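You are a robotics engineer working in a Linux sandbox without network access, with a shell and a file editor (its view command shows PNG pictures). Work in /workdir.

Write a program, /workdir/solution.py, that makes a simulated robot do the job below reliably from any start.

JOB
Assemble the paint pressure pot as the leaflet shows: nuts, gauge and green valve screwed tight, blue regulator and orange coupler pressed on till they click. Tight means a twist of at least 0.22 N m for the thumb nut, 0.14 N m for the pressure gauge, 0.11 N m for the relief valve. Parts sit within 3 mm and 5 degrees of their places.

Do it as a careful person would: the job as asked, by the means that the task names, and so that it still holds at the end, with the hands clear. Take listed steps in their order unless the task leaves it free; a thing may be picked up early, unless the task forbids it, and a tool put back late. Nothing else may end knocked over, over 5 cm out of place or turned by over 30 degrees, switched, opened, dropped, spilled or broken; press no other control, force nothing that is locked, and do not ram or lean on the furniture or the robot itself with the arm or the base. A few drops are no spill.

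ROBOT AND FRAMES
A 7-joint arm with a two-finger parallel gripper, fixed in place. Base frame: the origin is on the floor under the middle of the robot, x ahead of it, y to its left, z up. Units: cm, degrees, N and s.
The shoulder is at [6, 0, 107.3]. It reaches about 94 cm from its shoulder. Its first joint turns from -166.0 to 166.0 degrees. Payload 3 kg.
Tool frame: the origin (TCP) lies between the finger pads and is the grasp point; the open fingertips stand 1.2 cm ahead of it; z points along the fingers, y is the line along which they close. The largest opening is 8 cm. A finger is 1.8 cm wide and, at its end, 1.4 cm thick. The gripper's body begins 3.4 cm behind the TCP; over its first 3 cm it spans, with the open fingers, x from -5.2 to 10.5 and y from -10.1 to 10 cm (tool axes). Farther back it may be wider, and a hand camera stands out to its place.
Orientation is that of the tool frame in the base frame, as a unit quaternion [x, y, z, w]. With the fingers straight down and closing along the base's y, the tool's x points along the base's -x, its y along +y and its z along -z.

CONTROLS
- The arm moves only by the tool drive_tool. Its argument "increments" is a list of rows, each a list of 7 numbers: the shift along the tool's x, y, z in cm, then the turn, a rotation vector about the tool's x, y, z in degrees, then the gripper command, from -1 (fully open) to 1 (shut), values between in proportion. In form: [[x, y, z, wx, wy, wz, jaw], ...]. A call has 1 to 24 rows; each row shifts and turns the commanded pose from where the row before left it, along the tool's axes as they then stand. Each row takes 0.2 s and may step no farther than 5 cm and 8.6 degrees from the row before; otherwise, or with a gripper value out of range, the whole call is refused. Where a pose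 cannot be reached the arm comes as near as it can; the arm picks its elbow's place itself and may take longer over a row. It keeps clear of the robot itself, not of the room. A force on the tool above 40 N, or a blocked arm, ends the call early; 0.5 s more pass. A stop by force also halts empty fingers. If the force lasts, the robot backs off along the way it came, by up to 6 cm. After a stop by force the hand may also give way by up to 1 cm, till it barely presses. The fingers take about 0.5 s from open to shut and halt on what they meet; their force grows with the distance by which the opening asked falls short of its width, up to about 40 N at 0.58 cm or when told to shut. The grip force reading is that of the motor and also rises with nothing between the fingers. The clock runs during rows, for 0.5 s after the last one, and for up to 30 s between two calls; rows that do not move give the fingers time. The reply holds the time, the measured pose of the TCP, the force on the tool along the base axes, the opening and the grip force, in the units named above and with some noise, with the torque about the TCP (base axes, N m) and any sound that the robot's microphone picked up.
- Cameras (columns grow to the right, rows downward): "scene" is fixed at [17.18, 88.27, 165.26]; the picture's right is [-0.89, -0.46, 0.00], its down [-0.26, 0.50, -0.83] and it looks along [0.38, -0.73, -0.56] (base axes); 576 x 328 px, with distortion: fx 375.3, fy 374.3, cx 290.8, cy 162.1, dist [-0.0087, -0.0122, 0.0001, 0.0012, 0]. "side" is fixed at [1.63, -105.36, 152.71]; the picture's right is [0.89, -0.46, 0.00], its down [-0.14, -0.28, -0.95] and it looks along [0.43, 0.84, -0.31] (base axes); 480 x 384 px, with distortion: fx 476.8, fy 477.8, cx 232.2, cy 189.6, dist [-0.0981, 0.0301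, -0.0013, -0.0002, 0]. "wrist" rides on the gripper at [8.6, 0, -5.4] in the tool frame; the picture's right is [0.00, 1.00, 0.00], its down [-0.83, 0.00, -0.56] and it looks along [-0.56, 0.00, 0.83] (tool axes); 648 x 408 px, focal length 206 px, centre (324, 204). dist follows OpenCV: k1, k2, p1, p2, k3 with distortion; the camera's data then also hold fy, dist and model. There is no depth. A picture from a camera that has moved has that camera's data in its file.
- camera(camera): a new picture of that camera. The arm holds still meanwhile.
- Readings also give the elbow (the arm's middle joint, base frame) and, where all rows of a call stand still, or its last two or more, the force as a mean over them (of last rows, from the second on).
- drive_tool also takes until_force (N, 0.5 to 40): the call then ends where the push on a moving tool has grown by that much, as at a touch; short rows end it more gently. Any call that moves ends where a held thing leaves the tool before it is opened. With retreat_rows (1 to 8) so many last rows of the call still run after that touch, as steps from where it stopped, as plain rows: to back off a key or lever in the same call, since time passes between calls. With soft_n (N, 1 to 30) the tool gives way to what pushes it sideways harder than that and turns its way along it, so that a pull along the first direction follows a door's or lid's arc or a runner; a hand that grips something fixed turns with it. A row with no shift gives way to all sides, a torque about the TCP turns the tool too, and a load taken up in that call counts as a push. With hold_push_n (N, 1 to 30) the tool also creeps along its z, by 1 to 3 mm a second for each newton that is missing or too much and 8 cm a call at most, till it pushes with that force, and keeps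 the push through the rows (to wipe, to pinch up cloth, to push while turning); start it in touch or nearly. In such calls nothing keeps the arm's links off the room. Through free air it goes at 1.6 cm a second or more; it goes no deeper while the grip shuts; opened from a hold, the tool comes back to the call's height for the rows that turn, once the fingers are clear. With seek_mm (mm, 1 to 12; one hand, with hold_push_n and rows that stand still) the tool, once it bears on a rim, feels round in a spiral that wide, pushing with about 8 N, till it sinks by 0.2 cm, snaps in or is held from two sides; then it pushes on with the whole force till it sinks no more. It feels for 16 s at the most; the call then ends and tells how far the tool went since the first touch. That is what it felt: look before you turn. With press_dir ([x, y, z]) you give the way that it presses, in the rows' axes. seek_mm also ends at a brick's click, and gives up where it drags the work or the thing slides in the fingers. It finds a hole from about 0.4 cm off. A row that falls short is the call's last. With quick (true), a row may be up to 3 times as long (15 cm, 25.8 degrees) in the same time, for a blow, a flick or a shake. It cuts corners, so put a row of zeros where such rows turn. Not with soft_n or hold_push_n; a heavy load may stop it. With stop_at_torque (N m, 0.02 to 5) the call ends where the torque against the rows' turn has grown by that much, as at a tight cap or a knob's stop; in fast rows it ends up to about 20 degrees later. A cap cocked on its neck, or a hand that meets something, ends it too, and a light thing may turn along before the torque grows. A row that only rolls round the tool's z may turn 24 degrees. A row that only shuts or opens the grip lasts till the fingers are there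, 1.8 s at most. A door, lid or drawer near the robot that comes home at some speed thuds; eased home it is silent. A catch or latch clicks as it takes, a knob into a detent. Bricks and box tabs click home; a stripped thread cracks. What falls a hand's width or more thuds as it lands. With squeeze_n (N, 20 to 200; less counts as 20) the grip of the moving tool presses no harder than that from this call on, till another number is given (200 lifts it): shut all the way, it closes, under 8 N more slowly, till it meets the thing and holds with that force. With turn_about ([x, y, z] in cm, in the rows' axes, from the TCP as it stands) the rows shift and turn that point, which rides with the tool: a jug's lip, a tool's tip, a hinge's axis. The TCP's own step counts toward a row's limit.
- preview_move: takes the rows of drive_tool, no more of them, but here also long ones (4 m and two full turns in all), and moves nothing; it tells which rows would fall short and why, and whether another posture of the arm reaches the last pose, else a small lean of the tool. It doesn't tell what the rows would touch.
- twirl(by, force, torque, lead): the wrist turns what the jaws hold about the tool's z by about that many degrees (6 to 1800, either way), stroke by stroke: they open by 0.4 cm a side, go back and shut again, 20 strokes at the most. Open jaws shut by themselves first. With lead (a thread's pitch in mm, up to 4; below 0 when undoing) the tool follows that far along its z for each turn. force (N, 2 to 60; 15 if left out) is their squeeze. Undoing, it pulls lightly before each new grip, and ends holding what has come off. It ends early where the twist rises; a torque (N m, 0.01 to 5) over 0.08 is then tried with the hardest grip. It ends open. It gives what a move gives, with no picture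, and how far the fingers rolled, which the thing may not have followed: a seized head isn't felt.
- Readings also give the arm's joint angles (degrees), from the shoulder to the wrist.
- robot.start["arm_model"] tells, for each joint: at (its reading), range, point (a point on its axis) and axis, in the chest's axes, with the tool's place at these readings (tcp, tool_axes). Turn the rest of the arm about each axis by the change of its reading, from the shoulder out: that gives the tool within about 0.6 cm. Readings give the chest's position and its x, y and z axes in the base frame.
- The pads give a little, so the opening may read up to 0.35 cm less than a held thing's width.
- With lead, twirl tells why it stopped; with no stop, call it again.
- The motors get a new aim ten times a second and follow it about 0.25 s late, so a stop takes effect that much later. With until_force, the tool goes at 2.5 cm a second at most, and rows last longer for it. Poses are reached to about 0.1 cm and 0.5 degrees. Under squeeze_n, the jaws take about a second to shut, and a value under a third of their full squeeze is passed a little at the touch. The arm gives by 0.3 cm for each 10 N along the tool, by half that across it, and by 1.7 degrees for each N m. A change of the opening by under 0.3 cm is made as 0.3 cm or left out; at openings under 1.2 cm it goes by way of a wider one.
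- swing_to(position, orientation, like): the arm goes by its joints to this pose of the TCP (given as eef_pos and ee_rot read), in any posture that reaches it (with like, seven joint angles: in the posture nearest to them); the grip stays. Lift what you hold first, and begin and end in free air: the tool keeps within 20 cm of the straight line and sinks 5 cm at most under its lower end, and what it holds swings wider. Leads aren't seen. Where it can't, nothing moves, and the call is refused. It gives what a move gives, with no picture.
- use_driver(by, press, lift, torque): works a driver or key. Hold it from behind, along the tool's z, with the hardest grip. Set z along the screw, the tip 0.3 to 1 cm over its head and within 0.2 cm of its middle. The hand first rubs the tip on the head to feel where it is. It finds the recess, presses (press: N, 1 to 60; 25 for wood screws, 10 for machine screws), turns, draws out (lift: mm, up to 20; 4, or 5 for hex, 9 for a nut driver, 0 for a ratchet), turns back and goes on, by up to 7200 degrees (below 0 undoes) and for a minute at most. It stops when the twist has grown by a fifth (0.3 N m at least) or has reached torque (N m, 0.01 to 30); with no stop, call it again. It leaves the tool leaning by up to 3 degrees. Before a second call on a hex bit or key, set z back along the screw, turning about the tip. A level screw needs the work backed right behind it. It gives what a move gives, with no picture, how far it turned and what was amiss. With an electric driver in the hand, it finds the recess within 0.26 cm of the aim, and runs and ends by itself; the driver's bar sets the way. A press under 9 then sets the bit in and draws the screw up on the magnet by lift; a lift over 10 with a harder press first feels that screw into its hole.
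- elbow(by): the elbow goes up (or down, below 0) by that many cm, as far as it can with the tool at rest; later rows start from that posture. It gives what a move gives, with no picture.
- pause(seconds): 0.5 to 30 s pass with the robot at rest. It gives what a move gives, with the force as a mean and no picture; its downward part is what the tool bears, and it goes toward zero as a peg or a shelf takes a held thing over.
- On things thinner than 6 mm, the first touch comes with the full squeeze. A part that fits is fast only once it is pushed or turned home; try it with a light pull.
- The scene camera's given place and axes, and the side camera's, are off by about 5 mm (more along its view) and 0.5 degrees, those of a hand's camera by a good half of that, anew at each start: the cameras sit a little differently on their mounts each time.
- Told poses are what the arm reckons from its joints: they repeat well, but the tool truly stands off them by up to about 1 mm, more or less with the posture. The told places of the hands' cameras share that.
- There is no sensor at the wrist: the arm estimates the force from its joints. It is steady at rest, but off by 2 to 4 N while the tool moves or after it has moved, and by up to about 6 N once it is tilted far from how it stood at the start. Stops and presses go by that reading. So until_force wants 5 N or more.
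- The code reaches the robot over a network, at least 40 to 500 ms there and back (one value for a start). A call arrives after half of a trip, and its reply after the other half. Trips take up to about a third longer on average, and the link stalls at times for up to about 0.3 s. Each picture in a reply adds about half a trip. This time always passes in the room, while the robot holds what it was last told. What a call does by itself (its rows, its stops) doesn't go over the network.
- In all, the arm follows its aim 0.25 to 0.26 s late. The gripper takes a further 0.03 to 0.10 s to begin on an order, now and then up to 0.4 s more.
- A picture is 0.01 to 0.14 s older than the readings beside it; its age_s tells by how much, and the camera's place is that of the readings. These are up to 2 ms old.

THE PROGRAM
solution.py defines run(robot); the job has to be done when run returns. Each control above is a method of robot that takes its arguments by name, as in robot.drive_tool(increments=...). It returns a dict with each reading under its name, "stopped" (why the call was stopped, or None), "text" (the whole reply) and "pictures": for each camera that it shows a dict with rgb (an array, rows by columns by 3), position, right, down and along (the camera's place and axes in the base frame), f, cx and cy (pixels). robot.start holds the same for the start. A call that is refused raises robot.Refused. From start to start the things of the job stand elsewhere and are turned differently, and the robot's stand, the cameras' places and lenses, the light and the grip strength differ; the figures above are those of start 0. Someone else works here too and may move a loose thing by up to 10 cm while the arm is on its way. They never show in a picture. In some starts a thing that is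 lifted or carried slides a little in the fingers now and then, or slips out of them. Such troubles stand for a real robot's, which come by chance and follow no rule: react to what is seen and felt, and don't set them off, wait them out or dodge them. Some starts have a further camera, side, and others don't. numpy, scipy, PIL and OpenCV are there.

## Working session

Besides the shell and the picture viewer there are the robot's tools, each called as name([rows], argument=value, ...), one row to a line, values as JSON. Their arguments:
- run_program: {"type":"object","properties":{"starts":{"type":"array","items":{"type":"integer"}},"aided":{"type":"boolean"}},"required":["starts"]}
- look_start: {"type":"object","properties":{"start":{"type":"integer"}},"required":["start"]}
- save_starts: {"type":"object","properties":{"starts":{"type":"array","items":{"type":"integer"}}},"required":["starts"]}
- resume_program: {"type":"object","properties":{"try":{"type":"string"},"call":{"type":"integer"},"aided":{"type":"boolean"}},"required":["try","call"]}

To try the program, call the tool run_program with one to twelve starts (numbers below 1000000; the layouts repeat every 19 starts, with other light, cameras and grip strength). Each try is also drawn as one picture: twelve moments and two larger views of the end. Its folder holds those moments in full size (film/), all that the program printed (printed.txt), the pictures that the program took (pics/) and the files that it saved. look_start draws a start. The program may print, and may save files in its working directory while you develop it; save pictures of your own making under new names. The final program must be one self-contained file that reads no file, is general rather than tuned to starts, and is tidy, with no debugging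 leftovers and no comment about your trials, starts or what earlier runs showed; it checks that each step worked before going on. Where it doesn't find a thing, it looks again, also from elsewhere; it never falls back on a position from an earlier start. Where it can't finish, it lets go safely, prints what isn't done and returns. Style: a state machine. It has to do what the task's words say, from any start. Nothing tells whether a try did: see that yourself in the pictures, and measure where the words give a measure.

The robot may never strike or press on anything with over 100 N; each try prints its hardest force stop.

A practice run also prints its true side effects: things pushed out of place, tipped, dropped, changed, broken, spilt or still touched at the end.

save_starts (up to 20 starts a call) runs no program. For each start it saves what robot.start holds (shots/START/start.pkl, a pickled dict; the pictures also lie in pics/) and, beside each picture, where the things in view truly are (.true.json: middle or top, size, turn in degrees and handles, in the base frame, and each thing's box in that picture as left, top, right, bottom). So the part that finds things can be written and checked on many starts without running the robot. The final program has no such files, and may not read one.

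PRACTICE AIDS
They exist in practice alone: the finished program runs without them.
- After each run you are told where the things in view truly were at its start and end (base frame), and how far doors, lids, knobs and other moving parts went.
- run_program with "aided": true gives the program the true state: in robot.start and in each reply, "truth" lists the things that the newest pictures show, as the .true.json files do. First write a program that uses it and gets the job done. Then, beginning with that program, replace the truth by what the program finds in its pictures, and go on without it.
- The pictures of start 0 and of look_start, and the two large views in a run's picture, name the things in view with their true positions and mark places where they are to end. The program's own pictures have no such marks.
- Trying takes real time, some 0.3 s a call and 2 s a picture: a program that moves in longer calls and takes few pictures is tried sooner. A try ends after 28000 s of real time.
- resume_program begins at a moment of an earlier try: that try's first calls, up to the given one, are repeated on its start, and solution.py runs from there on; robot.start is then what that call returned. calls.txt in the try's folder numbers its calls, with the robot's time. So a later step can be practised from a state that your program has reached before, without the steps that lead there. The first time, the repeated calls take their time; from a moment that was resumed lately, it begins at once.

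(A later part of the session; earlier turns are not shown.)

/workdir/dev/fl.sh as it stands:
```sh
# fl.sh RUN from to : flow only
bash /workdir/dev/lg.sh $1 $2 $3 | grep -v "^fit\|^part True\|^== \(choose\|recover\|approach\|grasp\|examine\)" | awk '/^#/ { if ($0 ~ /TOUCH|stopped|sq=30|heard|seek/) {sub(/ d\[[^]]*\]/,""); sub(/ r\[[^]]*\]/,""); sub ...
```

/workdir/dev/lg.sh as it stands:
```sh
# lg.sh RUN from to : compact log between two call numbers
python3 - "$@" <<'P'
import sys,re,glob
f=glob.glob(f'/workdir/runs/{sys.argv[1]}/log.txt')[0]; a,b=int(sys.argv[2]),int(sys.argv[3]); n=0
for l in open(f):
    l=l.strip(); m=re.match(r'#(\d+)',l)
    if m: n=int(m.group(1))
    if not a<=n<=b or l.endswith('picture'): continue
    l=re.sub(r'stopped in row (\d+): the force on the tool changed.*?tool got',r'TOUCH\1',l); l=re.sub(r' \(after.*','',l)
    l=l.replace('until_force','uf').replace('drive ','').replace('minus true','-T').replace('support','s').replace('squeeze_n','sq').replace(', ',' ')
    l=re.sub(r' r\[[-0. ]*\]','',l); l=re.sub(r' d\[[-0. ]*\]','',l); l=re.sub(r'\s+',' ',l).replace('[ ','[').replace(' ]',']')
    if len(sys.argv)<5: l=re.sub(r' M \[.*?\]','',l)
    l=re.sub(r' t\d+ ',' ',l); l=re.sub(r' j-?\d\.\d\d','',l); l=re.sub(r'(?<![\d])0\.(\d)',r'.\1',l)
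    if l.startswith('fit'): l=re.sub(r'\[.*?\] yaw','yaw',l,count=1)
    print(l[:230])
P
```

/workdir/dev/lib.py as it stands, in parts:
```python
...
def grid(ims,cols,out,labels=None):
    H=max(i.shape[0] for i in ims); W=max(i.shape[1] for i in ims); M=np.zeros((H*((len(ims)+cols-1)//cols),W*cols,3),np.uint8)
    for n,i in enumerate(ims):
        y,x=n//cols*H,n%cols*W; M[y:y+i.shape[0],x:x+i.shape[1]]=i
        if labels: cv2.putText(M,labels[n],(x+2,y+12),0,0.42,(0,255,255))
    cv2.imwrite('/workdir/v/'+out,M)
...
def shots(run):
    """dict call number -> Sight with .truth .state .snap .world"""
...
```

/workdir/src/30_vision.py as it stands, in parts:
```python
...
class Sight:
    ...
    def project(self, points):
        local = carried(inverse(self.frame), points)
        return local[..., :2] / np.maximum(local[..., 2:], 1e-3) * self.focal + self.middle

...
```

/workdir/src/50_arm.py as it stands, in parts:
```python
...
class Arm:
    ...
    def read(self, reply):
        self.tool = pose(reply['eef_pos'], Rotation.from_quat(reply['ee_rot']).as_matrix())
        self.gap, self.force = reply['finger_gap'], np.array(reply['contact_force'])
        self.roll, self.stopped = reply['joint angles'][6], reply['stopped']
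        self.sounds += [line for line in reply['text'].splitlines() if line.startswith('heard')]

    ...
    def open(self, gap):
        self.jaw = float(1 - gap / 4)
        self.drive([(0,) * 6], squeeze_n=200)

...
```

run_program(starts=[203,208,209,205,200,206], aided=true)

```text
start 203: the program ran to its end; ended at 827 s after 425 calls; force stops 0; side effects: none; picture: runs/040_start203/film.png
truly, at the start (base frame, cm): lid gasket middle [65.3, 19.6, 98.7], turned -45.0 degrees; pot liner middle [47.4, 21.9, 102.3], turned -45.0 degrees; pot lid middle [17.3, 64.0, 99.9], turned -45.0 degrees; brass washer middle [-1.4, 53.0, 98.5], turned -45.0 degrees; brass washer middle [3.5, 48.1, 98.5], turned -45.0 degrees; brass washer middle [8.5, 43.1, 98.5], turned -45.0 degrees; pickup tube middle [54.1, 10.3, 104.8], turned -45.0 degrees; thumb nut middle [2.9, 57.2, 98.9], turned -45.0 degrees; thumb nut middle [7.9, 52.2, 98.9], turned -45.0 degrees; thumb nut middle [12.8, 47.3, 98.9], turned -45.0 degrees; pressure gauge middle [47.4, 4.9, 99.8], turned -45.0 degrees; relief valve middle [42.8, 9.5, 99.6], turned -45.0 degrees; air regulator middle [52.3, 0.0, 100.2], turned -45.0 degrees; hose coupler middle [38.5, 13.8, 99.4], turned -45.0 degrees; pressure pot body middle [31.1, 33.2, 103.6], turned -45.0 degrees; leaflet middle [47.5, 49.6, 115.4], turned -45.0 degrees
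truly, at the end (base frame, cm): lid gasket middle [31.2, 33.2, 107.1], turned -31.0 degrees; pot liner middle [47.4, 21.9, 102.3], turned -45.0 degrees; pot lid middle [31.0, 33.1, 109.7], turned -45.0 degrees; brass washer middle [-1.4, 53.0, 98.5], turned -45.0 degrees; brass washer middle [3.5, 48.1, 98.5], turned -45.0 degrees; brass washer middle [8.5, 43.1, 98.5], turned -45.0 degrees; pickup tube middle [31.1, 33.1, 107.4], turned 14.0 degrees; thumb nut middle [2.9, 57.2, 98.9], turned -45.0 degrees; thumb nut middle [7.9, 52.2, 98.9], turned -45.0 degrees; thumb nut middle [12.8, 47.3, 98.9], turned -45.0 degrees; pressure gauge middle [29.8, 37.7, 112.2], turned 62.0 degrees; relief valve middle [27.7, 29.8, 112.0], turned 106.0 degrees; air regulator middle [52.3, 0.0, 100.2], turned -45.0 degrees; hose coupler middle [38.5, 13.8, 99.4], turned -45.0 degrees; pressure pot body middle [31.1, 33.2, 103.6], turned -45.0 degrees; leaflet middle [47.5, 49.6, 115.4], turned -45.0 degrees
truly, parts that move: palm sander switch turns from 0 (shut) to 50 (open) degrees: -0 at the start, -0 to -0 on the way, -0 at the end
160 FALSE LEAN 3.0
173 IN after calls 7
202 FALSE LEAN -11.0
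208 FALSE AIM [-0.   0.3  0. ]
238 INSERT: the tube does not go in
252 IN after calls 6
282 FALSE LEAN -1.5
294 IN after calls 6
324 FALSE LEAN -1.5
331 FALSE AIM [-0.19 -0.23  0.  ]
355 IN after calls 24
387 CARRY: practice drop of the tube
420 IN after calls 6
425 The pot is assembled.
calls 425 t 827 cpu 24

start 208: the program ran to its end; ended at 1172 s after 652 calls; force stops 0; side effects: none; picture: runs/040_start208/film.png
truly, at the start (base frame, cm): lid gasket middle [72.3, 19.6, 98.7], turned -45.0 degrees; pot liner middle [54.4, 21.9, 102.3], turned -45.0 degrees; pot lid middle [24.4, 64.0, 99.9], turned -45.0 degrees; brass washer middle [5.7, 53.0, 98.5], turned -45.0 degrees; brass washer middle [10.6, 48.1, 98.5], turned -45.0 degrees; brass washer middle [15.6, 43.1, 98.5], turned -45.0 degrees; pickup tube middle [61.2, 10.3, 104.8], turned -45.0 degrees; thumb nut middle [10.0, 57.2, 98.9], turned -45.0 degrees; thumb nut middle [15.0, 52.2, 98.9], turned -45.0 degrees; thumb nut middle [19.9, 47.3, 98.9], turned -45.0 degrees; pressure gauge middle [54.4, 4.9, 99.8], turned -45.0 degrees; relief valve middle [49.9, 9.5, 99.6], turned -45.0 degrees; air regulator middle [59.4, 0.0, 100.2], turned -45.0 degrees; hose coupler middle [45.6, 13.8, 99.4], turned -45.0 degrees; pressure pot body middle [38.2, 33.2, 103.6], turned -45.0 degrees; leaflet middle [54.6, 49.6, 115.4], turned -45.0 degrees
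truly, at the end (base frame, cm): lid gasket middle [38.3, 33.1, 107.1], turned -30.0 degrees; pot liner middle [54.4, 22.4, 102.3], turned -46.0 degrees; pot lid middle [38.1, 33.2, 109.7], turned -45.0 degrees; brass washer middle [5.7, 53.0, 98.5], turned -45.0 degrees; brass washer middle [10.6, 48.1, 98.5], turned -45.0 degrees; brass washer middle [15.6, 43.1, 98.5], turned -45.0 degrees; pickup tube middle [50.2, 17.8, 98.4], turned -112.0 degrees; thumb nut middle [10.0, 57.2, 98.9], turned -45.0 degrees; thumb nut middle [15.0, 52.2, 98.9], turned -45.0 degrees; thumb nut middle [19.9, 47.3, 98.9], turned -45.0 degrees; pressure gauge middle [36.9, 37.7, 112.2], turned 44.0 degrees; relief valve middle [34.8, 29.9, 112.0], turned 92.0 degrees; air regulator middle [59.4, 0.0, 100.2], turned -45.0 degrees; hose coupler middle [45.6, 13.8, 99.4], turned -45.0 degrees; pressure pot body middle [38.2, 33.2, 103.6], turned -45.0 degrees; leaflet middle [54.6, 49.6, 115.4], turned -45.0 degrees
truly, parts that move: palm sander switch turns from 0 (shut) to 50 (open) degrees: -0 at the start, -0 to -0 on the way, -0 at the end; palm sander battery catch turns from 0 (shut) to 20 (open) degrees: -0 at the start, -0 to -0 on the way, -0 at the end
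154 FALSE LEAN 11.0
168 IN after calls 8
207 SET_DOWN: the tube does not go into its block
237 FALSE AIM [-0.27  0.14  0.  ]
244 INSERT: the tube does not go in
274 FALSE AIM [ 0.23 -0.19  0.  ]
281 INSERT: the tube does not go in
311 FALSE AIM [ 0.1  -0.28  0.  ]
345 INSERT: the tube does not go in
376 FALSE AIM [ 0.27 -0.13  0.  ]
392 IN after calls 16
430 FALSE LEAN 6.0
444 IN after calls 8
472 FALSE LEAN 3.0
478 FALSE AIM [-0.06  0.29  0.  ]
518 IN after calls 40
548 CARRY: practice drop of the tube
559 MAKE_ROOM: there is no room to grip the tube
568 MAKE_ROOM: there is no room to grip the tube
577 MAKE_ROOM: there is no room to grip the tube
586 MAKE_ROOM: there is no room to grip the tube
595 MAKE_ROOM: there is no room to grip the tube
604 MAKE_ROOM: there is no room to grip the tube
613 MAKE_ROOM: there is no room to grip the tube
622 MAKE_ROOM: there is no room to grip the tube
631 MAKE_ROOM: there is no room to grip the tube
640 MAKE_ROOM: there is no room to grip the tube
649 MAKE_ROOM: there is no room to grip the tube
652 Not done: pickup tube through the lid
calls 652 t 1172 cpu 87

start 209: the program ran to its end; ended at 946 s after 530 calls; force stops 0; side effects: none; picture: runs/040_start209/film.png
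truly, at the start (base frame, cm): lid gasket middle [75.0, -22.3, 98.7], turned -90.0 degrees; pot liner middle [64.0, -8.0, 102.3], turned -90.0 degrees; pot lid middle [72.5, 43.0, 99.9], turned -90.0 degrees; brass washer middle [51.5, 48.5, 98.5], turned -90.0 degrees; brass washer middle [51.5, 41.5, 98.5], turned -90.0 degrees; brass washer middle [51.5, 34.5, 98.5], turned -90.0 degrees; pickup tube middle [60.5, -21.0, 104.8], turned -90.0 degrees; thumb nut middle [57.5, 48.3, 98.9], turned -90.0 degrees; thumb nut middle [57.5, 41.3, 98.9], turned -90.0 degrees; thumb nut middle [57.5, 34.3, 98.9], turned -90.0 degrees; pressure gauge middle [52.0, -20.0, 99.8], turned -90.0 degrees; relief valve middle [52.0, -13.5, 99.6], turned -90.0 degrees; air regulator middle [52.0, -27.0, 100.2], turned -90.0 degrees; hose coupler middle [52.0, -7.5, 99.4], turned -90.0 degrees; pressure pot body middle [60.5, 11.5, 103.6], turned -90.0 degrees; pressure pot work board middle [70.0, 11.5, 97.0], turned -90.0 degrees
truly, at the end (base frame, cm): lid gasket middle [60.5, 11.3, 107.1], turned -76.0 degrees; pot liner middle [64.0, -8.0, 102.3], turned -90.0 degrees; pot lid middle [60.5, 11.5, 109.7], turned -90.0 degrees; brass washer middle [51.5, 48.5, 98.5], turned -90.0 degrees; brass washer middle [51.5, 41.5, 98.5], turned -90.0 degrees; brass washer middle [51.5, 34.5, 98.5], turned -90.0 degrees; pickup tube middle [60.6, 11.5, 107.4], turned 120.0 degrees; thumb nut middle [57.5, 48.3, 98.9], turned -90.0 degrees; thumb nut middle [57.5, 41.3, 98.9], turned -90.0 degrees; thumb nut middle [57.5, 34.3, 98.9], turned -90.0 degrees; pressure gauge middle [62.9, 15.6, 112.2], turned 17.0 degrees; relief valve middle [55.8, 11.6, 112.0], turned 68.0 degrees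; air regulator middle [52.0, -27.0, 100.2], turned -90.0 degrees; hose coupler middle [52.0, -7.5, 99.4], turned -90.0 degrees; pressure pot body middle [60.5, 11.5, 103.6], turned -90.0 degrees; pressure pot work board middle [70.0, 11.5, 97.0], turned -90.0 degrees
truly, parts that move: palm sander switch turns from 0 (shut) to 50 (open) degrees: -0 at the start, -0 to -0 on the way, -0 at the end
159 FALSE LEAN 6.0
171 IN after calls 6
204 FALSE LEAN 1.5
211 FALSE AIM [ 0.14 -0.27  0.  ]
243 INSERT: the tube does not go in
260 IN after calls 8
320 FALSE LEAN -11.0
333 IN after calls 7
361 FALSE LEAN 3.0
367 FALSE AIM [0.06 0.29 0.  ]
393 IN after calls 26
417 SET_DOWN: the tube does not go into its block
439 CARRY: practice drop of the tube
525 IN after calls 7
530 The pot is assembled.
calls 530 t 946 cpu 35

start 205: the program ran to its end; ended at 1085 s after 529 calls; force stops 0; side effects: none; picture: runs/040_start205/film.png
truly, at the start (base frame, cm): lid gasket middle [79.4, 33.7, 98.7], turned -45.0 degrees; pot liner middle [61.5, 36.1, 102.3], turned -45.0 degrees; pot lid middle [31.5, 78.1, 99.9], turned -45.0 degrees; brass washer middle [12.7, 67.2, 98.5], turned -45.0 degrees; brass washer middle [17.7, 62.2, 98.5], turned -45.0 degrees; brass washer middle [22.6, 57.3, 98.5], turned -45.0 degrees; pickup tube middle [68.2, 24.4, 104.8], turned -45.0 degrees; thumb nut middle [17.1, 71.3, 98.9], turned -45.0 degrees; thumb nut middle [22.0, 66.4, 98.9], turned -45.0 degrees; thumb nut middle [27.0, 61.4, 98.9], turned -45.0 degrees; pressure gauge middle [61.5, 19.1, 99.8], turned -45.0 degrees; relief valve middle [56.9, 23.7, 99.6], turned -45.0 degrees; air regulator middle [66.5, 14.1, 100.2], turned -45.0 degrees;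 hose coupler middle [52.7, 27.9, 99.4], turned -45.0 degrees
truly, at the end (base frame, cm): lid gasket middle [45.2, 47.3, 107.1], turned -63.0 degrees; pot liner middle [61.5, 36.1, 102.3], turned -45.0 degrees; pot lid middle [45.1, 47.3, 109.7], turned -45.0 degrees; brass washer middle [12.7, 67.2, 98.5], turned -45.0 degrees; brass washer middle [17.7, 62.2, 98.5], turned -45.0 degrees; brass washer middle [22.6, 57.3, 98.5], turned -45.0 degrees; pickup tube middle [73.5, 9.6, 92.8], turned -47.0 degrees; thumb nut middle [17.1, 71.3, 98.9], turned -45.0 degrees; thumb nut middle [22.0, 66.4, 98.9], turned -45.0 degrees; thumb nut middle [27.0, 61.4, 98.9], turned -45.0 degrees; pressure gauge middle [43.9, 51.9, 112.2], turned 58.0 degrees; relief valve middle [41.8, 44.0, 112.0], turned 96.0 degrees; air regulator middle [66.4, 14.1, 100.2], turned -47.0 degrees; hose coupler middle [52.7, 27.9, 99.4], turned -45.0 degrees
truly, parts that move: palm sander switch turns from 0 (shut) to 50 (open) degrees: -0 at the start, -0 to -0 on the way, -0 at the end; cordless driver battery catch turns from 0 (shut) to 20 (open) degrees: -0 at the start, -0 to -0 on the way, -0 at the end
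161 FALSE LEAN -6.0
175 IN after calls 8
204 FALSE LEAN 1.5
210 FALSE AIM [-0.3  0.   0. ]
218 IN after calls 8
247 FALSE LEAN 1.5
259 IN after calls 6
287 FALSE LEAN 6.0
293 FALSE AIM [-0.29 -0.07  0.  ]
301 INSERT: the tube does not go in
316 IN after calls 7
346 GRASP: the tube did not come up with the hand
366 CARRY: practice drop of the tube
394 SET_DOWN: stopped in row 4: the held thing left the tool; the commande
453 MAKE_ROOM: there is no room to grip the tube
462 MAKE_ROOM: there is no room to grip the tube
471 MAKE_ROOM: there is no room to grip the tube
480 MAKE_ROOM: there is no room to grip the tube
489 MAKE_ROOM: there is no room to grip the tube
498 MAKE_ROOM: there is no room to grip the tube
507 MAKE_ROOM: there is no room to grip the tube
516 MAKE_ROOM: there is no room to grip the tube
525 MAKE_ROOM: there is no room to grip the tube
529 Not done: pickup tube through the lid
calls 529 t 1085 cpu 75

start 200: the program ran to its end; ended at 589 s after 282 calls; force stops 0; side effects: none; picture: runs/040_start200/film.png
truly, at the start (base frame, cm): lid gasket middle [60.0, -22.3, 98.7], turned -90.0 degrees; pot liner middle [49.0, -8.0, 102.3], turned -90.0 degrees; pot lid middle [57.5, 43.0, 99.9], turned -90.0 degrees; brass washer middle [36.5, 48.5, 98.5], turned -90.0 degrees; brass washer middle [36.5, 41.5, 98.5], turned -90.0 degrees; brass washer middle [36.5, 34.5, 98.5], turned -90.0 degrees; pickup tube middle [45.5, -21.0, 104.8], turned -90.0 degrees; thumb nut middle [42.5, 48.3, 98.9], turned -90.0 degrees; thumb nut middle [42.5, 41.3, 98.9], turned -90.0 degrees; thumb nut middle [42.5, 34.3, 98.9], turned -90.0 degrees; pressure gauge middle [37.0, -20.0, 99.8], turned -90.0 degrees; relief valve middle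 [37.0, -13.5, 99.6], turned -90.0 degrees; air regulator middle [37.0, -27.0, 100.2], turned -90.0 degrees; hose coupler middle [37.0, -7.5, 99.4], turned -90.0 degrees; pressure pot body middle [45.5, 11.5, 103.6], turned -90.0 degrees
truly, at the end (base frame, cm): lid gasket middle [45.5, 11.5, 107.1], turned -75.0 degrees; pot liner middle [49.0, -8.0, 102.3], turned -90.0 degrees; pot lid middle [56.0, 30.0, 102.9], turned -27.0 degrees; brass washer middle [36.5, 48.5, 98.5], turned -90.0 degrees; brass washer middle [36.5, 41.5, 98.5], turned -90.0 degrees; brass washer middle [36.5, 34.5, 98.5], turned -90.0 degrees; pickup tube middle [45.5, -21.0, 104.8], turned -90.0 degrees; thumb nut middle [42.5, 48.3, 98.9], turned -90.0 degrees; thumb nut middle [42.5, 41.3, 98.9], turned -90.0 degrees; thumb nut middle [42.5, 34.3, 98.9], turned -90.0 degrees; pressure gauge middle [52.7, 34.2, 104.3], turned -5.0 degrees; relief valve middle [53.2, 26.1, 105.0], turned 130.0 degrees; air regulator middle [37.0, -27.0, 100.2], turned -90.0 degrees; hose coupler middle [37.0, -7.5, 99.4], turned -90.0 degrees; pressure pot body middle [45.5, 11.5, 103.6], turned -90.0 degrees
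truly, parts that move: palm sander switch turns from 0 (shut) to 50 (open) degrees: -0 at the start, -0 to -0 on the way, -0 at the end
76 START_THREAD: the thread did not take
88 START_THREAD: the thread did not take
100 START_THREAD: the thread did not take
162 START_THREAD: the thread did not take
174 REFIND_POT: the pot is out of sight
185 REFIND_POT: the pot is out of sight
278 A gauge is nowhere to be seen.
282 Not done: pressure gauge screwed tight; pickup tube through the lid
calls 282 t 589 cpu 52

start 206: the program ran to its end; ended at 773 s after 398 calls; force stops 0; side effects: none; picture: runs/040_start206/film.png
truly, at the start (base frame, cm): lid gasket middle [72.3, 19.6, 98.7], turned -45.0 degrees; pot liner middle [54.4, 21.9, 102.3], turned -45.0 degrees; pot lid middle [24.4, 64.0, 99.9], turned -45.0 degrees; brass washer middle [5.7, 53.0, 98.5], turned -45.0 degrees; brass washer middle [10.6, 48.1, 98.5], turned -45.0 degrees; brass washer middle [15.6, 43.1, 98.5], turned -45.0 degrees; pickup tube middle [61.2, 10.3, 104.8], turned -45.0 degrees; thumb nut middle [10.0, 57.2, 98.9], turned -45.0 degrees; thumb nut middle [15.0, 52.2, 98.9], turned -45.0 degrees; thumb nut middle [19.9, 47.3, 98.9], turned -45.0 degrees; pressure gauge middle [54.4, 4.9, 99.8], turned -45.0 degrees; relief valve middle [49.9, 9.5, 99.6], turned -45.0 degrees; air regulator middle [59.4, 0.0, 100.2], turned -45.0 degrees; hose coupler middle [45.6, 13.8, 99.4], turned -45.0 degrees; pressure pot body middle [38.2, 33.2, 103.6], turned -45.0 degrees; leaflet middle [54.6, 49.6, 115.4], turned -45.0 degrees
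truly, at the end (base frame, cm): pot liner middle [53.3, 22.0, 102.3], turned -47.0 degrees; pot lid middle [38.2, 33.3, 109.7], turned -45.0 degrees; brass washer middle [5.7, 53.0, 98.5], turned -45.0 degrees; brass washer middle [10.6, 48.1, 98.5], turned -45.0 degrees; brass washer middle [15.6, 43.1, 98.5], turned -45.0 degrees; pickup tube middle [52.0, 23.3, 103.9], turned 106.0 degrees; thumb nut middle [10.0, 57.2, 98.9], turned -45.0 degrees; thumb nut middle [15.0, 52.2, 98.9], turned -45.0 degrees; thumb nut middle [19.9, 47.3, 98.9], turned -45.0 degrees; pressure gauge middle [37.0, 37.8, 112.2], turned 46.0 degrees; relief valve middle [34.9, 30.0, 112.0], turned 100.0 degrees; air regulator middle [59.4, 0.0, 100.2], turned -45.0 degrees; hose coupler middle [45.6, 13.8, 99.4], turned -45.0 degrees; pressure pot body middle [38.2, 33.2, 103.6], turned -45.0 degrees; leaflet middle [54.6, 49.6, 115.4], turned -45.0 degrees; pressure pot work board middle [44.9, 40.0, 97.0], turned -45.0 degrees
truly, parts that move: palm sander switch turns from 0 (shut) to 50 (open) degrees: -0 at the start, -0 to -0 on the way, -0 at the end
156 FALSE LEAN -1.5
169 IN after calls 7
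198 FALSE LEAN -11.0
204 FALSE AIM [0.25 0.17 0.  ]
222 IN after calls 18
252 FALSE LEAN -1.5
265 IN after calls 7
295 FALSE LEAN 6.0
301 FALSE AIM [-0.01 -0.3   0.  ]
308 IN after calls 7
338 CARRY: practice drop of the tube
394 A tube is nowhere to be seen.
398 Not done: pickup tube through the lid
calls 398 t 773 cpu 36
```

```bash
cd /workdir; bash dev/lg.sh 040_start208 228 246 | cut -c1-190; echo; bash dev/lg.sh 040_start205 287 303 | cut -c1-190
```

```text
#228 n1 sq=30 -> [16.28 63.33 99.14] F [.1 -.7 -.4] gap 2.21 J7 115.3
#229 n1 sq=200 -> [16.28 63.33 99.14] F [.1 -.6 -.8] gap 2.19 J7 115.3
#230 n12 d[-3.18 0. -4.73] uf=13 -> [16.33 63.29 104.83] F [-.7 -.4 -1.9] gap 2.19 J7 111.8
== carry pickup tube through the lid
#231 n24 d[-42.23 -18.84 -28.42] r[-6. 82. 45.] -> [36.74 31.1 129.68] F [1.3 -2.3 -.3] gap 2.19 J7 83.8
#232 n2 -> [36.73 31.11 129.66] F [1.1 -2.4 -.3] gap 2.19 J7 83.8
#234 n7 d[.04 4.94 -.01] -> [40.23 34.51 129.64] F [.8 -3.0 .5] gap 2.19 J7 79.5
#236 n2 d[.86 -2.42 -.57] -> [38.53 32.89 130.69] F [.8 -1.0 -.2] gap 2.19 J7 82.3
swing [0. 9.25 .04]
swing [0. .75 0.]
held True change [1.53 -1.44 -1.04] [-.07 9.89 .03] [39.7 31.79 116.43] yaw 134.9 tilt 9.8 | -T [.62 -.65 -1.05] yaw .0 true tilt 1
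fit CLOSED_LID yaw 44.9 tilt .0 moved [.02 -.03 .02] s 1.00 count 117
FALSE AIM [-.27 .14 0.]
== insert pickup tube through the lid
#238 n7 d[-2.87 -.22 1.63] r[0. 10. 0.] uf=7 -> [38.43 32.67 127.4] F [1.3 .5 .4] gap 2.19 J7 76.6
#239 n1 d[-.25 .02 .06] uf=7 -> [38.47 32.6 127.11] F [2.1 -.9 -.4] gap 2.19 J7 76.0
#240 n1 d[-.18 .04 .11] uf=7 -> [38.46 32.59 126.92] F [-.8 -1.2 .8] gap 2.19 J7 75.7
#241 n1 d[-.23 .06 .14] uf=7 -> [38.51 32.73 126.69] F [1.0 -1.3 -.2] gap 2.19 J7 75.8
#242 n9 d[-.81 .01 .39] uf=5 -> [38.51 32.69 125.72] F [1.7 .6 -.8] gap 2.19 J7 74.7
#243 n24 d[-8.41 .09 4.03] uf=7 -> [38.5 32.67 122.53] F [1.2 -.8 .5] gap 2.19 J7 71.2 TOUCH11
#244 n20 d[-6.92 .06 3.34] uf=7 -> [38.51 32.62 122.52] F [.7 1.0 1.4] gap 2.19 J7 71.1 TOUCH2
INSERT: the tube does not go in
== recover pickup tube through the lid
#245 n3 -> [38.51 32.63 122.52] F [.7 1.1 .6] gap 2.19 J7 71.1
#246 n11 d[4.75 -.05 -2.3] uf=13 -> [38.53 32.66 127.82] F [.9 -1.8 -1.5] gap 2.19 J7 76.7
== carry pickup tube through the lid
== set_down pickup tube through the lid

#287 n12 d[.6 -.03 -5.67] uf=13 -> [68.24 24.49 116.48] F [-1.4 -.4 -3.1] gap 2.15 J7 47.7
FALSE LEAN 6.0
== carry pickup tube through the lid
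#288 n17 d[32.64 6.57 -11.25] r[-0. -6. 3.] -> [43.96 45.16 129.79] F [-.9 .0 -3.3] gap 2.15 J7 81.7
#290 n7 d[-.02 5.13 .05] -> [46.48 49.57 129.73] F [-1.2 -.2 -.8] gap 2.15 J7 83.7
#292 n2 d[-.03 -2.45 -.99] -> [45.28 47.48 130.71] F [-.8 .2 -2.3] gap 2.15 J7 83.6
swing [-6.28 -1.67 .03]
swing [0. 0. 0.]
held True change [1.23 -.68 .14] [-6.24 -1.56 .04] [46.45 46.68 117.6] yaw 44.3 tilt 6.5 | -T [-.03 .04 .08] yaw .0 true tilt 6
fit CLOSED_LID yaw 44.5 tilt .0 moved [0. .03 .02] s .97 count 265
FALSE AIM [-.29 -.07 0.]
== insert pickup tube through the lid
#294 n9 d[-.11 -.25 4.4] r[-0. 6. -0.] uf=7 -> [45.11 47.29 126.34] F [-2.1 .1 -.3] gap 2.15 J7 80.9
#295 n1 d[.02 -.05 .29] uf=7 -> [44.99 47.23 126.02] F [-2.4 .2 -3.0] gap 2.15 J7 81.2
#296 n1 d[-.05 .06 .21] uf=7 -> [45.03 47.32 125.8] F [-1.0 -.9 -2.6] gap 2.15 J7 81.4
#297 n1 d[-.06 -.03 .24] uf=7 -> [45.1 47.24 125.58] F [-2.1 -1.9 -1.6] gap 2.15 J7 81.2
#298 n9 d[-.1 0. .87] uf=5 -> [45.1 47.26 124.9] F [-.1 -.8 -1.0] gap 2.15 J7 81.1 TOUCH9
#299 n1 d[.05 -0. -.5] -> [45.0 47.24 125.34] F [-1.3 -.8 -2.2] gap 2.15 J7 81.3
#300 n13 d[-.14 .01 1.29] uf=5 -> [45.07 47.23 124.07] F [-1.6 .0 -2.3] gap 2.15 J7 80.9
#301 n23 d[-1. -.01 9.01] uf=7 -> [45.01 47.3 115.78] F [1.1 .4 -.9] gap 1.93 J7 79.8 TOUCH23
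INSERT: the tube does not go in
== recover pickup tube through the lid
#302 n3 -> [45.01 47.3 115.78] F [1.1 .4 -.9] gap 1.93 J7 79.7
#303 n22 d[1.21 -.06 -10.86] uf=13 -> [45.07 47.17 126.59] F [-1.5 .2 -3.6] gap 1.93 J7 81.5
== carry pickup tube through the lid
```

```bash
cd /workdir; bash dev/lg.sh 040_start203 202 252 | grep -v "^#2[0-9]* n1 d\[[-.0-9]* [-.0-9]* -\?0\?\.0\?[0-9]\?\] ->" | cut -c1-170
```

```text
#202 n12 d[-1.08 .01 -5.6] uf=13 -> [54.11 10.13 116.61] F [-.4 1.1 .5] gap 1.91 J7 60.9
FALSE LEAN -11.0
== carry pickup tube through the lid
#203 n17 d[28.83 5.67 -16.19] r[-0. 11. -0.] -> [29.81 31.19 129.55] F [-.7 1.0 1.0] gap 1.91 J7 89.8
#205 n7 d[-.04 4.88 -.16] -> [32.38 35.35 129.76] F [-.5 -.1 -.3] gap 1.91 J7 87.8
#207 n2 d[.03 -2.52 -1.] -> [31.06 33.18 130.76] F [-.1 1.2 .3] gap 1.91 J7 88.2
swing [11.33 3.13 .03]
swing [0. 0. 0.]
held True change [-2.19 1.18 .11] [11.11 3.04 .03] [28.95 34.45 117.58] yaw 44.7 tilt 11.6 | -T [.19 -.12 -.24] yaw .0 true tilt 11
fit CLOSED_LID yaw 44.2 tilt .0 moved [.03 .01 .04] s .96 count 246
FALSE AIM [-0. .3 0.]
== insert pickup tube through the lid
#209 n9 d[.66 .34 4.18] r[0. -12. 0.] uf=7 -> [31.01 33.61 126.48] F [-1.6 -.2 .6] gap 1.91 J7 93.2
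#210 n1 d[.07 .04 .21] uf=7 -> [30.99 33.69 126.27] F [-1.5 -.5 .9] gap 1.91 J7 93.3
#211 n1 d[.02 -.02 .26] uf=7 -> [31.02 33.6 126.06] F [-1.5 -.2 .9] gap 1.91 J7 93.2
#212 n12 d[.22 -0. 1.13] uf=5 -> [30.99 33.63 125.2] F [-1.7 .1 1.8] gap 1.91 J7 93.4 TOUCH12
#213 n1 d[-.1 0. -.49] -> [31.01 33.64 125.68] F [-1.8 .7 -.1] gap 1.91 J7 93.2
#214 n13 d[.25 -0. 1.28] uf=5 -> [30.99 33.61 125.19] F [-1.6 .8 1.7] gap 1.91 J7 93.3 TOUCH8
#217 n13 d[.25 -0. 1.28] uf=5 -> [31.22 33.62 125.21] F [-1.3 .6 2.3] gap 1.91 J7 93.0 TOUCH9
#218 n1 d[-.1 0. -.48] -> [31.25 33.64 125.74] F [-1.0 .8 -.1] gap 1.91 J7 92.8
#221 n13 d[.25 -0. 1.28] uf=5 -> [30.73 33.64 125.2] F [-1.4 .0 1.5] gap 1.91 J7 93.4 TOUCH8
#222 n1 d[-.1 0. -.49] -> [30.74 33.61 125.73] F [-1.4 .3 -.3] gap 1.91 J7 93.2
#225 n13 d[.25 -0. 1.28] uf=5 -> [31.12 33.85 125.21] F [-1.2 .0 1.8] gap 1.91 J7 93.0 TOUCH8
#226 n1 d[-.1 0. -.48] -> [31.13 33.85 125.7] F [-1.5 .2 -.1] gap 1.91 J7 92.8
#229 n13 d[.25 -0. 1.28] uf=5 -> [30.82 33.43 125.22] F [-1.2 .1 1.7] gap 1.91 J7 93.0 TOUCH8
#230 n1 d[-.09 0. -.47] -> [30.85 33.42 125.73] F [-.9 .3 -.1] gap 1.91 J7 92.8
#233 n13 d[.25 -0. 1.28] uf=5 -> [30.87 33.86 125.23] F [-.5 .0 1.9] gap 1.91 J7 93.0 TOUCH8
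#234 n1 d[-.09 0. -.46] -> [30.9 33.88 125.65] F [-.4 .8 .0] gap 1.91 J7 92.9
#237 n13 d[.25 -0. 1.28] uf=5 -> [31.13 33.4 125.2] F [-.5 .6 2.5] gap 1.91 J7 92.5 TOUCH8
#238 n24 d[1.87 -.03 9.41] uf=7 -> [31.12 33.38 125.16] F [-.8 .4 1.4] gap 1.91 J7 92.4 TOUCH2
INSERT: the tube does not go in
== recover pickup tube through the lid
#239 n3 -> [31.12 33.39 125.18] F [-.8 .5 1.5] gap 1.91 J7 92.4
#240 n4 d[-.34 .01 -1.69] uf=13 -> [31.16 33.39 126.93] F [-.7 .6 .4] gap 1.91 J7 91.8
== carry pickup tube through the lid
#241 n14 d[-1.95 -1.79 -2.7] r[-14. 0. -89.] -> [33.1 31.8 129.84] F [-.3 .6 -1.3] gap 1.91 J7 4.3
#243 n7 d[-.02 4.92 -.08] -> [28.9 34.3 129.97] F [.7 -.2 -.3] gap 1.91 J7 8.5
#245 n2 d[-.13 -2.46 -.93] -> [31.01 33.0 130.89] F [.4 -.1 -.8] gap 1.91 J7 6.0
swing [0. 0. 0.]
swing [0. 0. 0.]
held True change [-.05 -.04 .1] [.07 -.05 0.] [31.02 33.09 117.63] yaw 134.0 tilt .5 | -T [.08 .12 -.05] yaw .0 true tilt 0
fit CLOSED_LID yaw 44.3 tilt .0 moved [-.05 .04 .02] s .92 count 221
== insert pickup tube through the lid
#247 n9 d[.8 .03 4.41] uf=7 -> [31.0 33.07 126.45] F [1.0 .9 .3] gap 1.91 J7 7.1
#248 n1 d[.04 .01 .28] uf=7 -> [30.99 33.07 126.12] F [.5 1.4 .4] gap 1.91 J7 6.6
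#249 n14 d[.26 -0. 1.28] uf=5 -> [30.97 33.1 124.88] F [.5 .5 .7] gap 1.91 J7 6.7
#250 n24 d[1.87 -.01 9.25] uf=7 -> [31.05 33.12 115.38] F [1.8 4.7 2.8] gap 1.91 J7 7.8
#251 n4 d[.31 -0. 1.54] uf=7 -> [31.07 33.13 113.74] F [.9 4.5 2.3] gap 1.91 J7 7.8
#252 n5 d[.09 -0. .46] uf=5 -> [31.08 33.14 113.42] F [.0 4.1 2.4] gap 1.91 J7 7.7 TOUCH5
IN after calls 6
```

```bash
cd /workdir; for r in 203 208 209 205 206; do grep -h "^ *held\|^ *swing\|^== \(carry\|set_down\) pickup" runs/040_start$r/log.txt | awk -v r=$r '/^==/{st=$2; n=$(NF-4); sw=""} /swing/{sw=sw" "$3$4} /held/{ if(st!="") print r, st, n, sw, "|", $0}' | sed 's/held True change.*yaw\(.*\) | minus true/\1/; s/  */ /g; s/yaw 0.0 true//' | cut -c1-130; done; cat > dev/t25.py <<'E'
exec(open('/workdir/dev/lib.py').read())
ims,labs=[],[]
for a in sys.argv[1:]:
    r,n=a.split(':'); S=shots(r); N=[k for k in sorted(S) if k>=int(n)][:3]
    for k in N:
        s=S[k]; tip=s.project((s.tool@s.snap['held'])[:3,3]); y=int(np.clip(tip[1]-60,0,280))
        im=cv2.resize(s.raw[y:y+130,279:369,::-1],None,fx=2.2,fy=2.2,interpolation=cv2.INTER_CUBIC); cv2.circle(im,tuple(((tip-(279,y)+.5)*2.2).astype(int).tolist()),2,(0,255,0),-1)
        ims.append(np.ascontiguousarray(im[::-1,::-1])); labs.append(f'{r[-3:]} {k}')
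grid(ims,6,'t25.png',labs)
E
```

```text
203 carry #160, 2.29-2.3 0.0.] | 44.1 tilt 3.0 [ 0.1 -0.06 0.06]  tilt 3
203 set_down #175, 0.0.] 0.0.] | 44.2 tilt 0.2 [ 0.03 0.01 -0.02]  tilt 0
203 carry #202, 3.130.03] 0.0.] | 44.7 tilt 11.6 [ 0.19 -0.12 -0.24]  tilt 11
203 carry #240, 0.0.] 0.0.] | 134.0 tilt 0.5 [ 0.08 0.12 -0.05]  tilt 0
203 set_down #254, 0.0.] 0.0.] | 134.7 tilt 0.3 [ 0.15 0.06 -0.03]  tilt 0
203 carry #282, 1.520.01] 0.0.] | 44.6 tilt 1.9 [ 0.12 0.05 -0.04]  tilt 2
203 set_down #296, 0.0.] 0.0.] | 44.7 tilt 0.4 [ 0.07 0.07 -0.03]  tilt 0
203 carry #324, 0.97-0.25 0.0.] | 179.6 tilt 1.2 [ 0.04 -0.01 -0.01]  tilt 2
203 set_down #357, 0.0.] 0.0.] | 179.5 tilt 0.8 [ 0.05 0.01 -0.02]  tilt 1
203 carry #407, 0.0.] 0.0.] | 179.4 tilt 0.1 [0.08 0.01 0.04]  tilt 0
208 carry #154, 8.34-8.28 0.0.] | 44.1 tilt 11.8 [ 0.03 -0.12 0.12]  tilt 11
208 set_down #170, 4.22-0.05] 0.0.] | 45.1 tilt 6.3 [ 0.01 -0.42 -0.15]  tilt 1
208 carry #230, 9.250.04] 0.750. | 134.9 tilt 9.8 [ 0.62 -0.65 -1.05]  tilt 1
208 carry #267, 0.024.25 0.1. | 134.9 tilt 5.0 [ 0.2 -0.22 -1.03]  tilt 1
208 carry #304, 4.50.01] 3.250.01] | 135.3 tilt 7.6 [ 0.37 -0.44 -0.36]  tilt 1
208 carry #369, 0.0.] 0.0.] | 135.3 tilt 0.4 [-0.07 0.04 -0.01]  tilt 0
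208 set_down #394, 0.0.25 0.0.5 | 135.0 tilt 0.2 [0. 0.06 0.03]  tilt 1
208 carry #430, -0.01-0.01] 0.0.] | 44.9 tilt 6.3 [ 0.02 -0.02 -0.02]  tilt 6
208 set_down #446, 0.0.] 0.0.] | 44.6 tilt 0.6 [-0.05 0.05 0.08]  tilt 0
208 carry #472, 0.-0.01] 0.5-0. | 44.9 tilt 2.4 [ 0.07 0.02 -0.14]  tilt 3
208 set_down #520, 0.-0.01] 0.0.] | 44.9 tilt 1.5 [ 0.09 -0.05 -0.21]  tilt 2
209 carry #159, -6.540.01] 0.0.] | 44.1 tilt 6.4 [0.02 0. 0.01]  tilt 6
209 set_down #173, 0.0.] 0.0.] | 44.0 tilt 0.5 [ 0.15 0.1 -0.15]  tilt 0
209 carry #204, 0.5-0. 0.0.] | -45.8 tilt 1.4 [-0.13 -0.02 -0.12]  tilt 2
209 carry #245, 0.0.] 0.0.] | 44.4 tilt 0.4 [ 0.09 -0.05 -0.19]  tilt 1
209 set_down #262, 0.0.] 0.0.] | 44.7 tilt 0.4 [ 0.09 -0.09 -0.26]  tilt 0
209 carry #320, 5.87-10.18 0.0.] | 73.6 tilt 11.4 [-0.03 0.03 -0.14]  tilt 11
209 set_down #335, 0.650. 0.0.] | 74.8 tilt 1.2 [ 0.03 -0.1 -0.18]  tilt 1
209 carry #361, 2.13-0. 0.0.] | 59.4 tilt 3.0 [ 0.07 0.04 -0.13]  tilt 3
209 set_down #395, 0.53-0. 0.53-0. | 59.5 tilt 1.2 [ 0.06 -0.14 -0.26]  tilt 2
209 carry #511, 0.0.] 0.-1.25 | 89.7 tilt 0.9 [-0.01 0.18 0.02]  tilt 1
205 carry #161, 4.810.05] 0.18-0.18 | 43.9 tilt 6.8 [ 0.02 -0.12 0.08]  tilt 7
205 set_down #177, 0.0.] 0.0.] | 43.8 tilt 0.2 [-0. -0.04 0.1 ]  tilt 1
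205 carry #204, -0.40.01] 0.0.] | 44.0 tilt 1.2 [-0.06 -0.04 0.03]  tilt 1
205 set_down #220, -0.070. -0.460.01] | 43.8 tilt 1.2 [0.03 0.03 0.16]  tilt 0
205 carry #247, -0.26-0. 0.0.] | 44.4 tilt 1.1 [-0.04 -0.01 -0.02]  tilt 2
205 set_down #261, 0.0.] -0.130. | 44.5 tilt 0.4 [-0.01 -0. 0.08]  tilt 0
205 carry #287, -1.670.03] 0.0.] | 44.3 tilt 6.5 [-0.03 0.04 0.08]  tilt 6
205 carry #303, 0.0.] 0.0.] | 149.4 tilt 0.3 [ 0.02 -0.03 0.09]  tilt 1
205 set_down #318, 0.0.] 0.0.] | 150.0 tilt 1.2 [ 0.04 -0.03 0. ]  tilt 1
206 carry #156, 1.060.01] 0.0.] | 44.3 tilt 1.6 [-0.03 -0.11 0.01]  tilt 2
206 set_down #171, 0.0.] 0.0.] | 44.0 tilt 0.2 [-0.04 -0.12 -0.06]  tilt 1
206 carry #198, 0.08-0.03] 0.0.] | 44.0 tilt 11.8 [ 0.06 -0.08 -0.19]  tilt 11
206 set_down #224, -0.-0. 0.0.] | 44.3 tilt 0.8 [ 0.16 -0.21 -0.2 ]  tilt 1
206 carry #252, 1.250. 0.0.] | 44.4 tilt 1.1 [-0.02 0.01 0.04]  tilt 1
206 set_down #267, 0.0.] -0.-0. | 44.9 tilt 0.1 [-0.04 -0.01 0.02]  tilt 0
206 carry #295, 0.04-0.02] 0.-0. | 44.8 tilt 6.9 [ 0.01 -0.07 -0.02]  tilt 6
206 set_down #310, 0.75-0. 0.0.] | 44.9 tilt 1.0 [-0.04 -0.07 -0.02]  tilt 2
```

```bash
cd /workdir; python3 dev/t25.py 040_start208:170 040_start208:230 040_start208:267 040_start208:304 040_start209:395 040_start209:511; bash dev/fl.sh 040_start208 170 230 | grep -v TOUCH | cut -c1-150
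```

```text
== set_down
swing [-4.26 4.22 -.05]
swing [0. 0. 0.]
held True change [.05 -1.29 -.21] [-4.49 3.88 -.08] [61.01 8.99 106.87] yaw 45.1 tilt 6.3 | -T [.01 -.42 -.15] tt 1
SET_DOWN: the tube does not go into its block
== set_down
PUT tilt 58 at [9.96 32.13 3.81]
KNOWN 1 [9.4 32. .9] tilt 88 | -T [.01 .02 .03] tt 88;
GRIP detours 0 opening 3.5 slant 34 way [0. 0. 1.]
#228 n1 sq=30 -> [16.28 63.33 99.14] F [.1 -.7 -.4] gap 2.21
== carry
```

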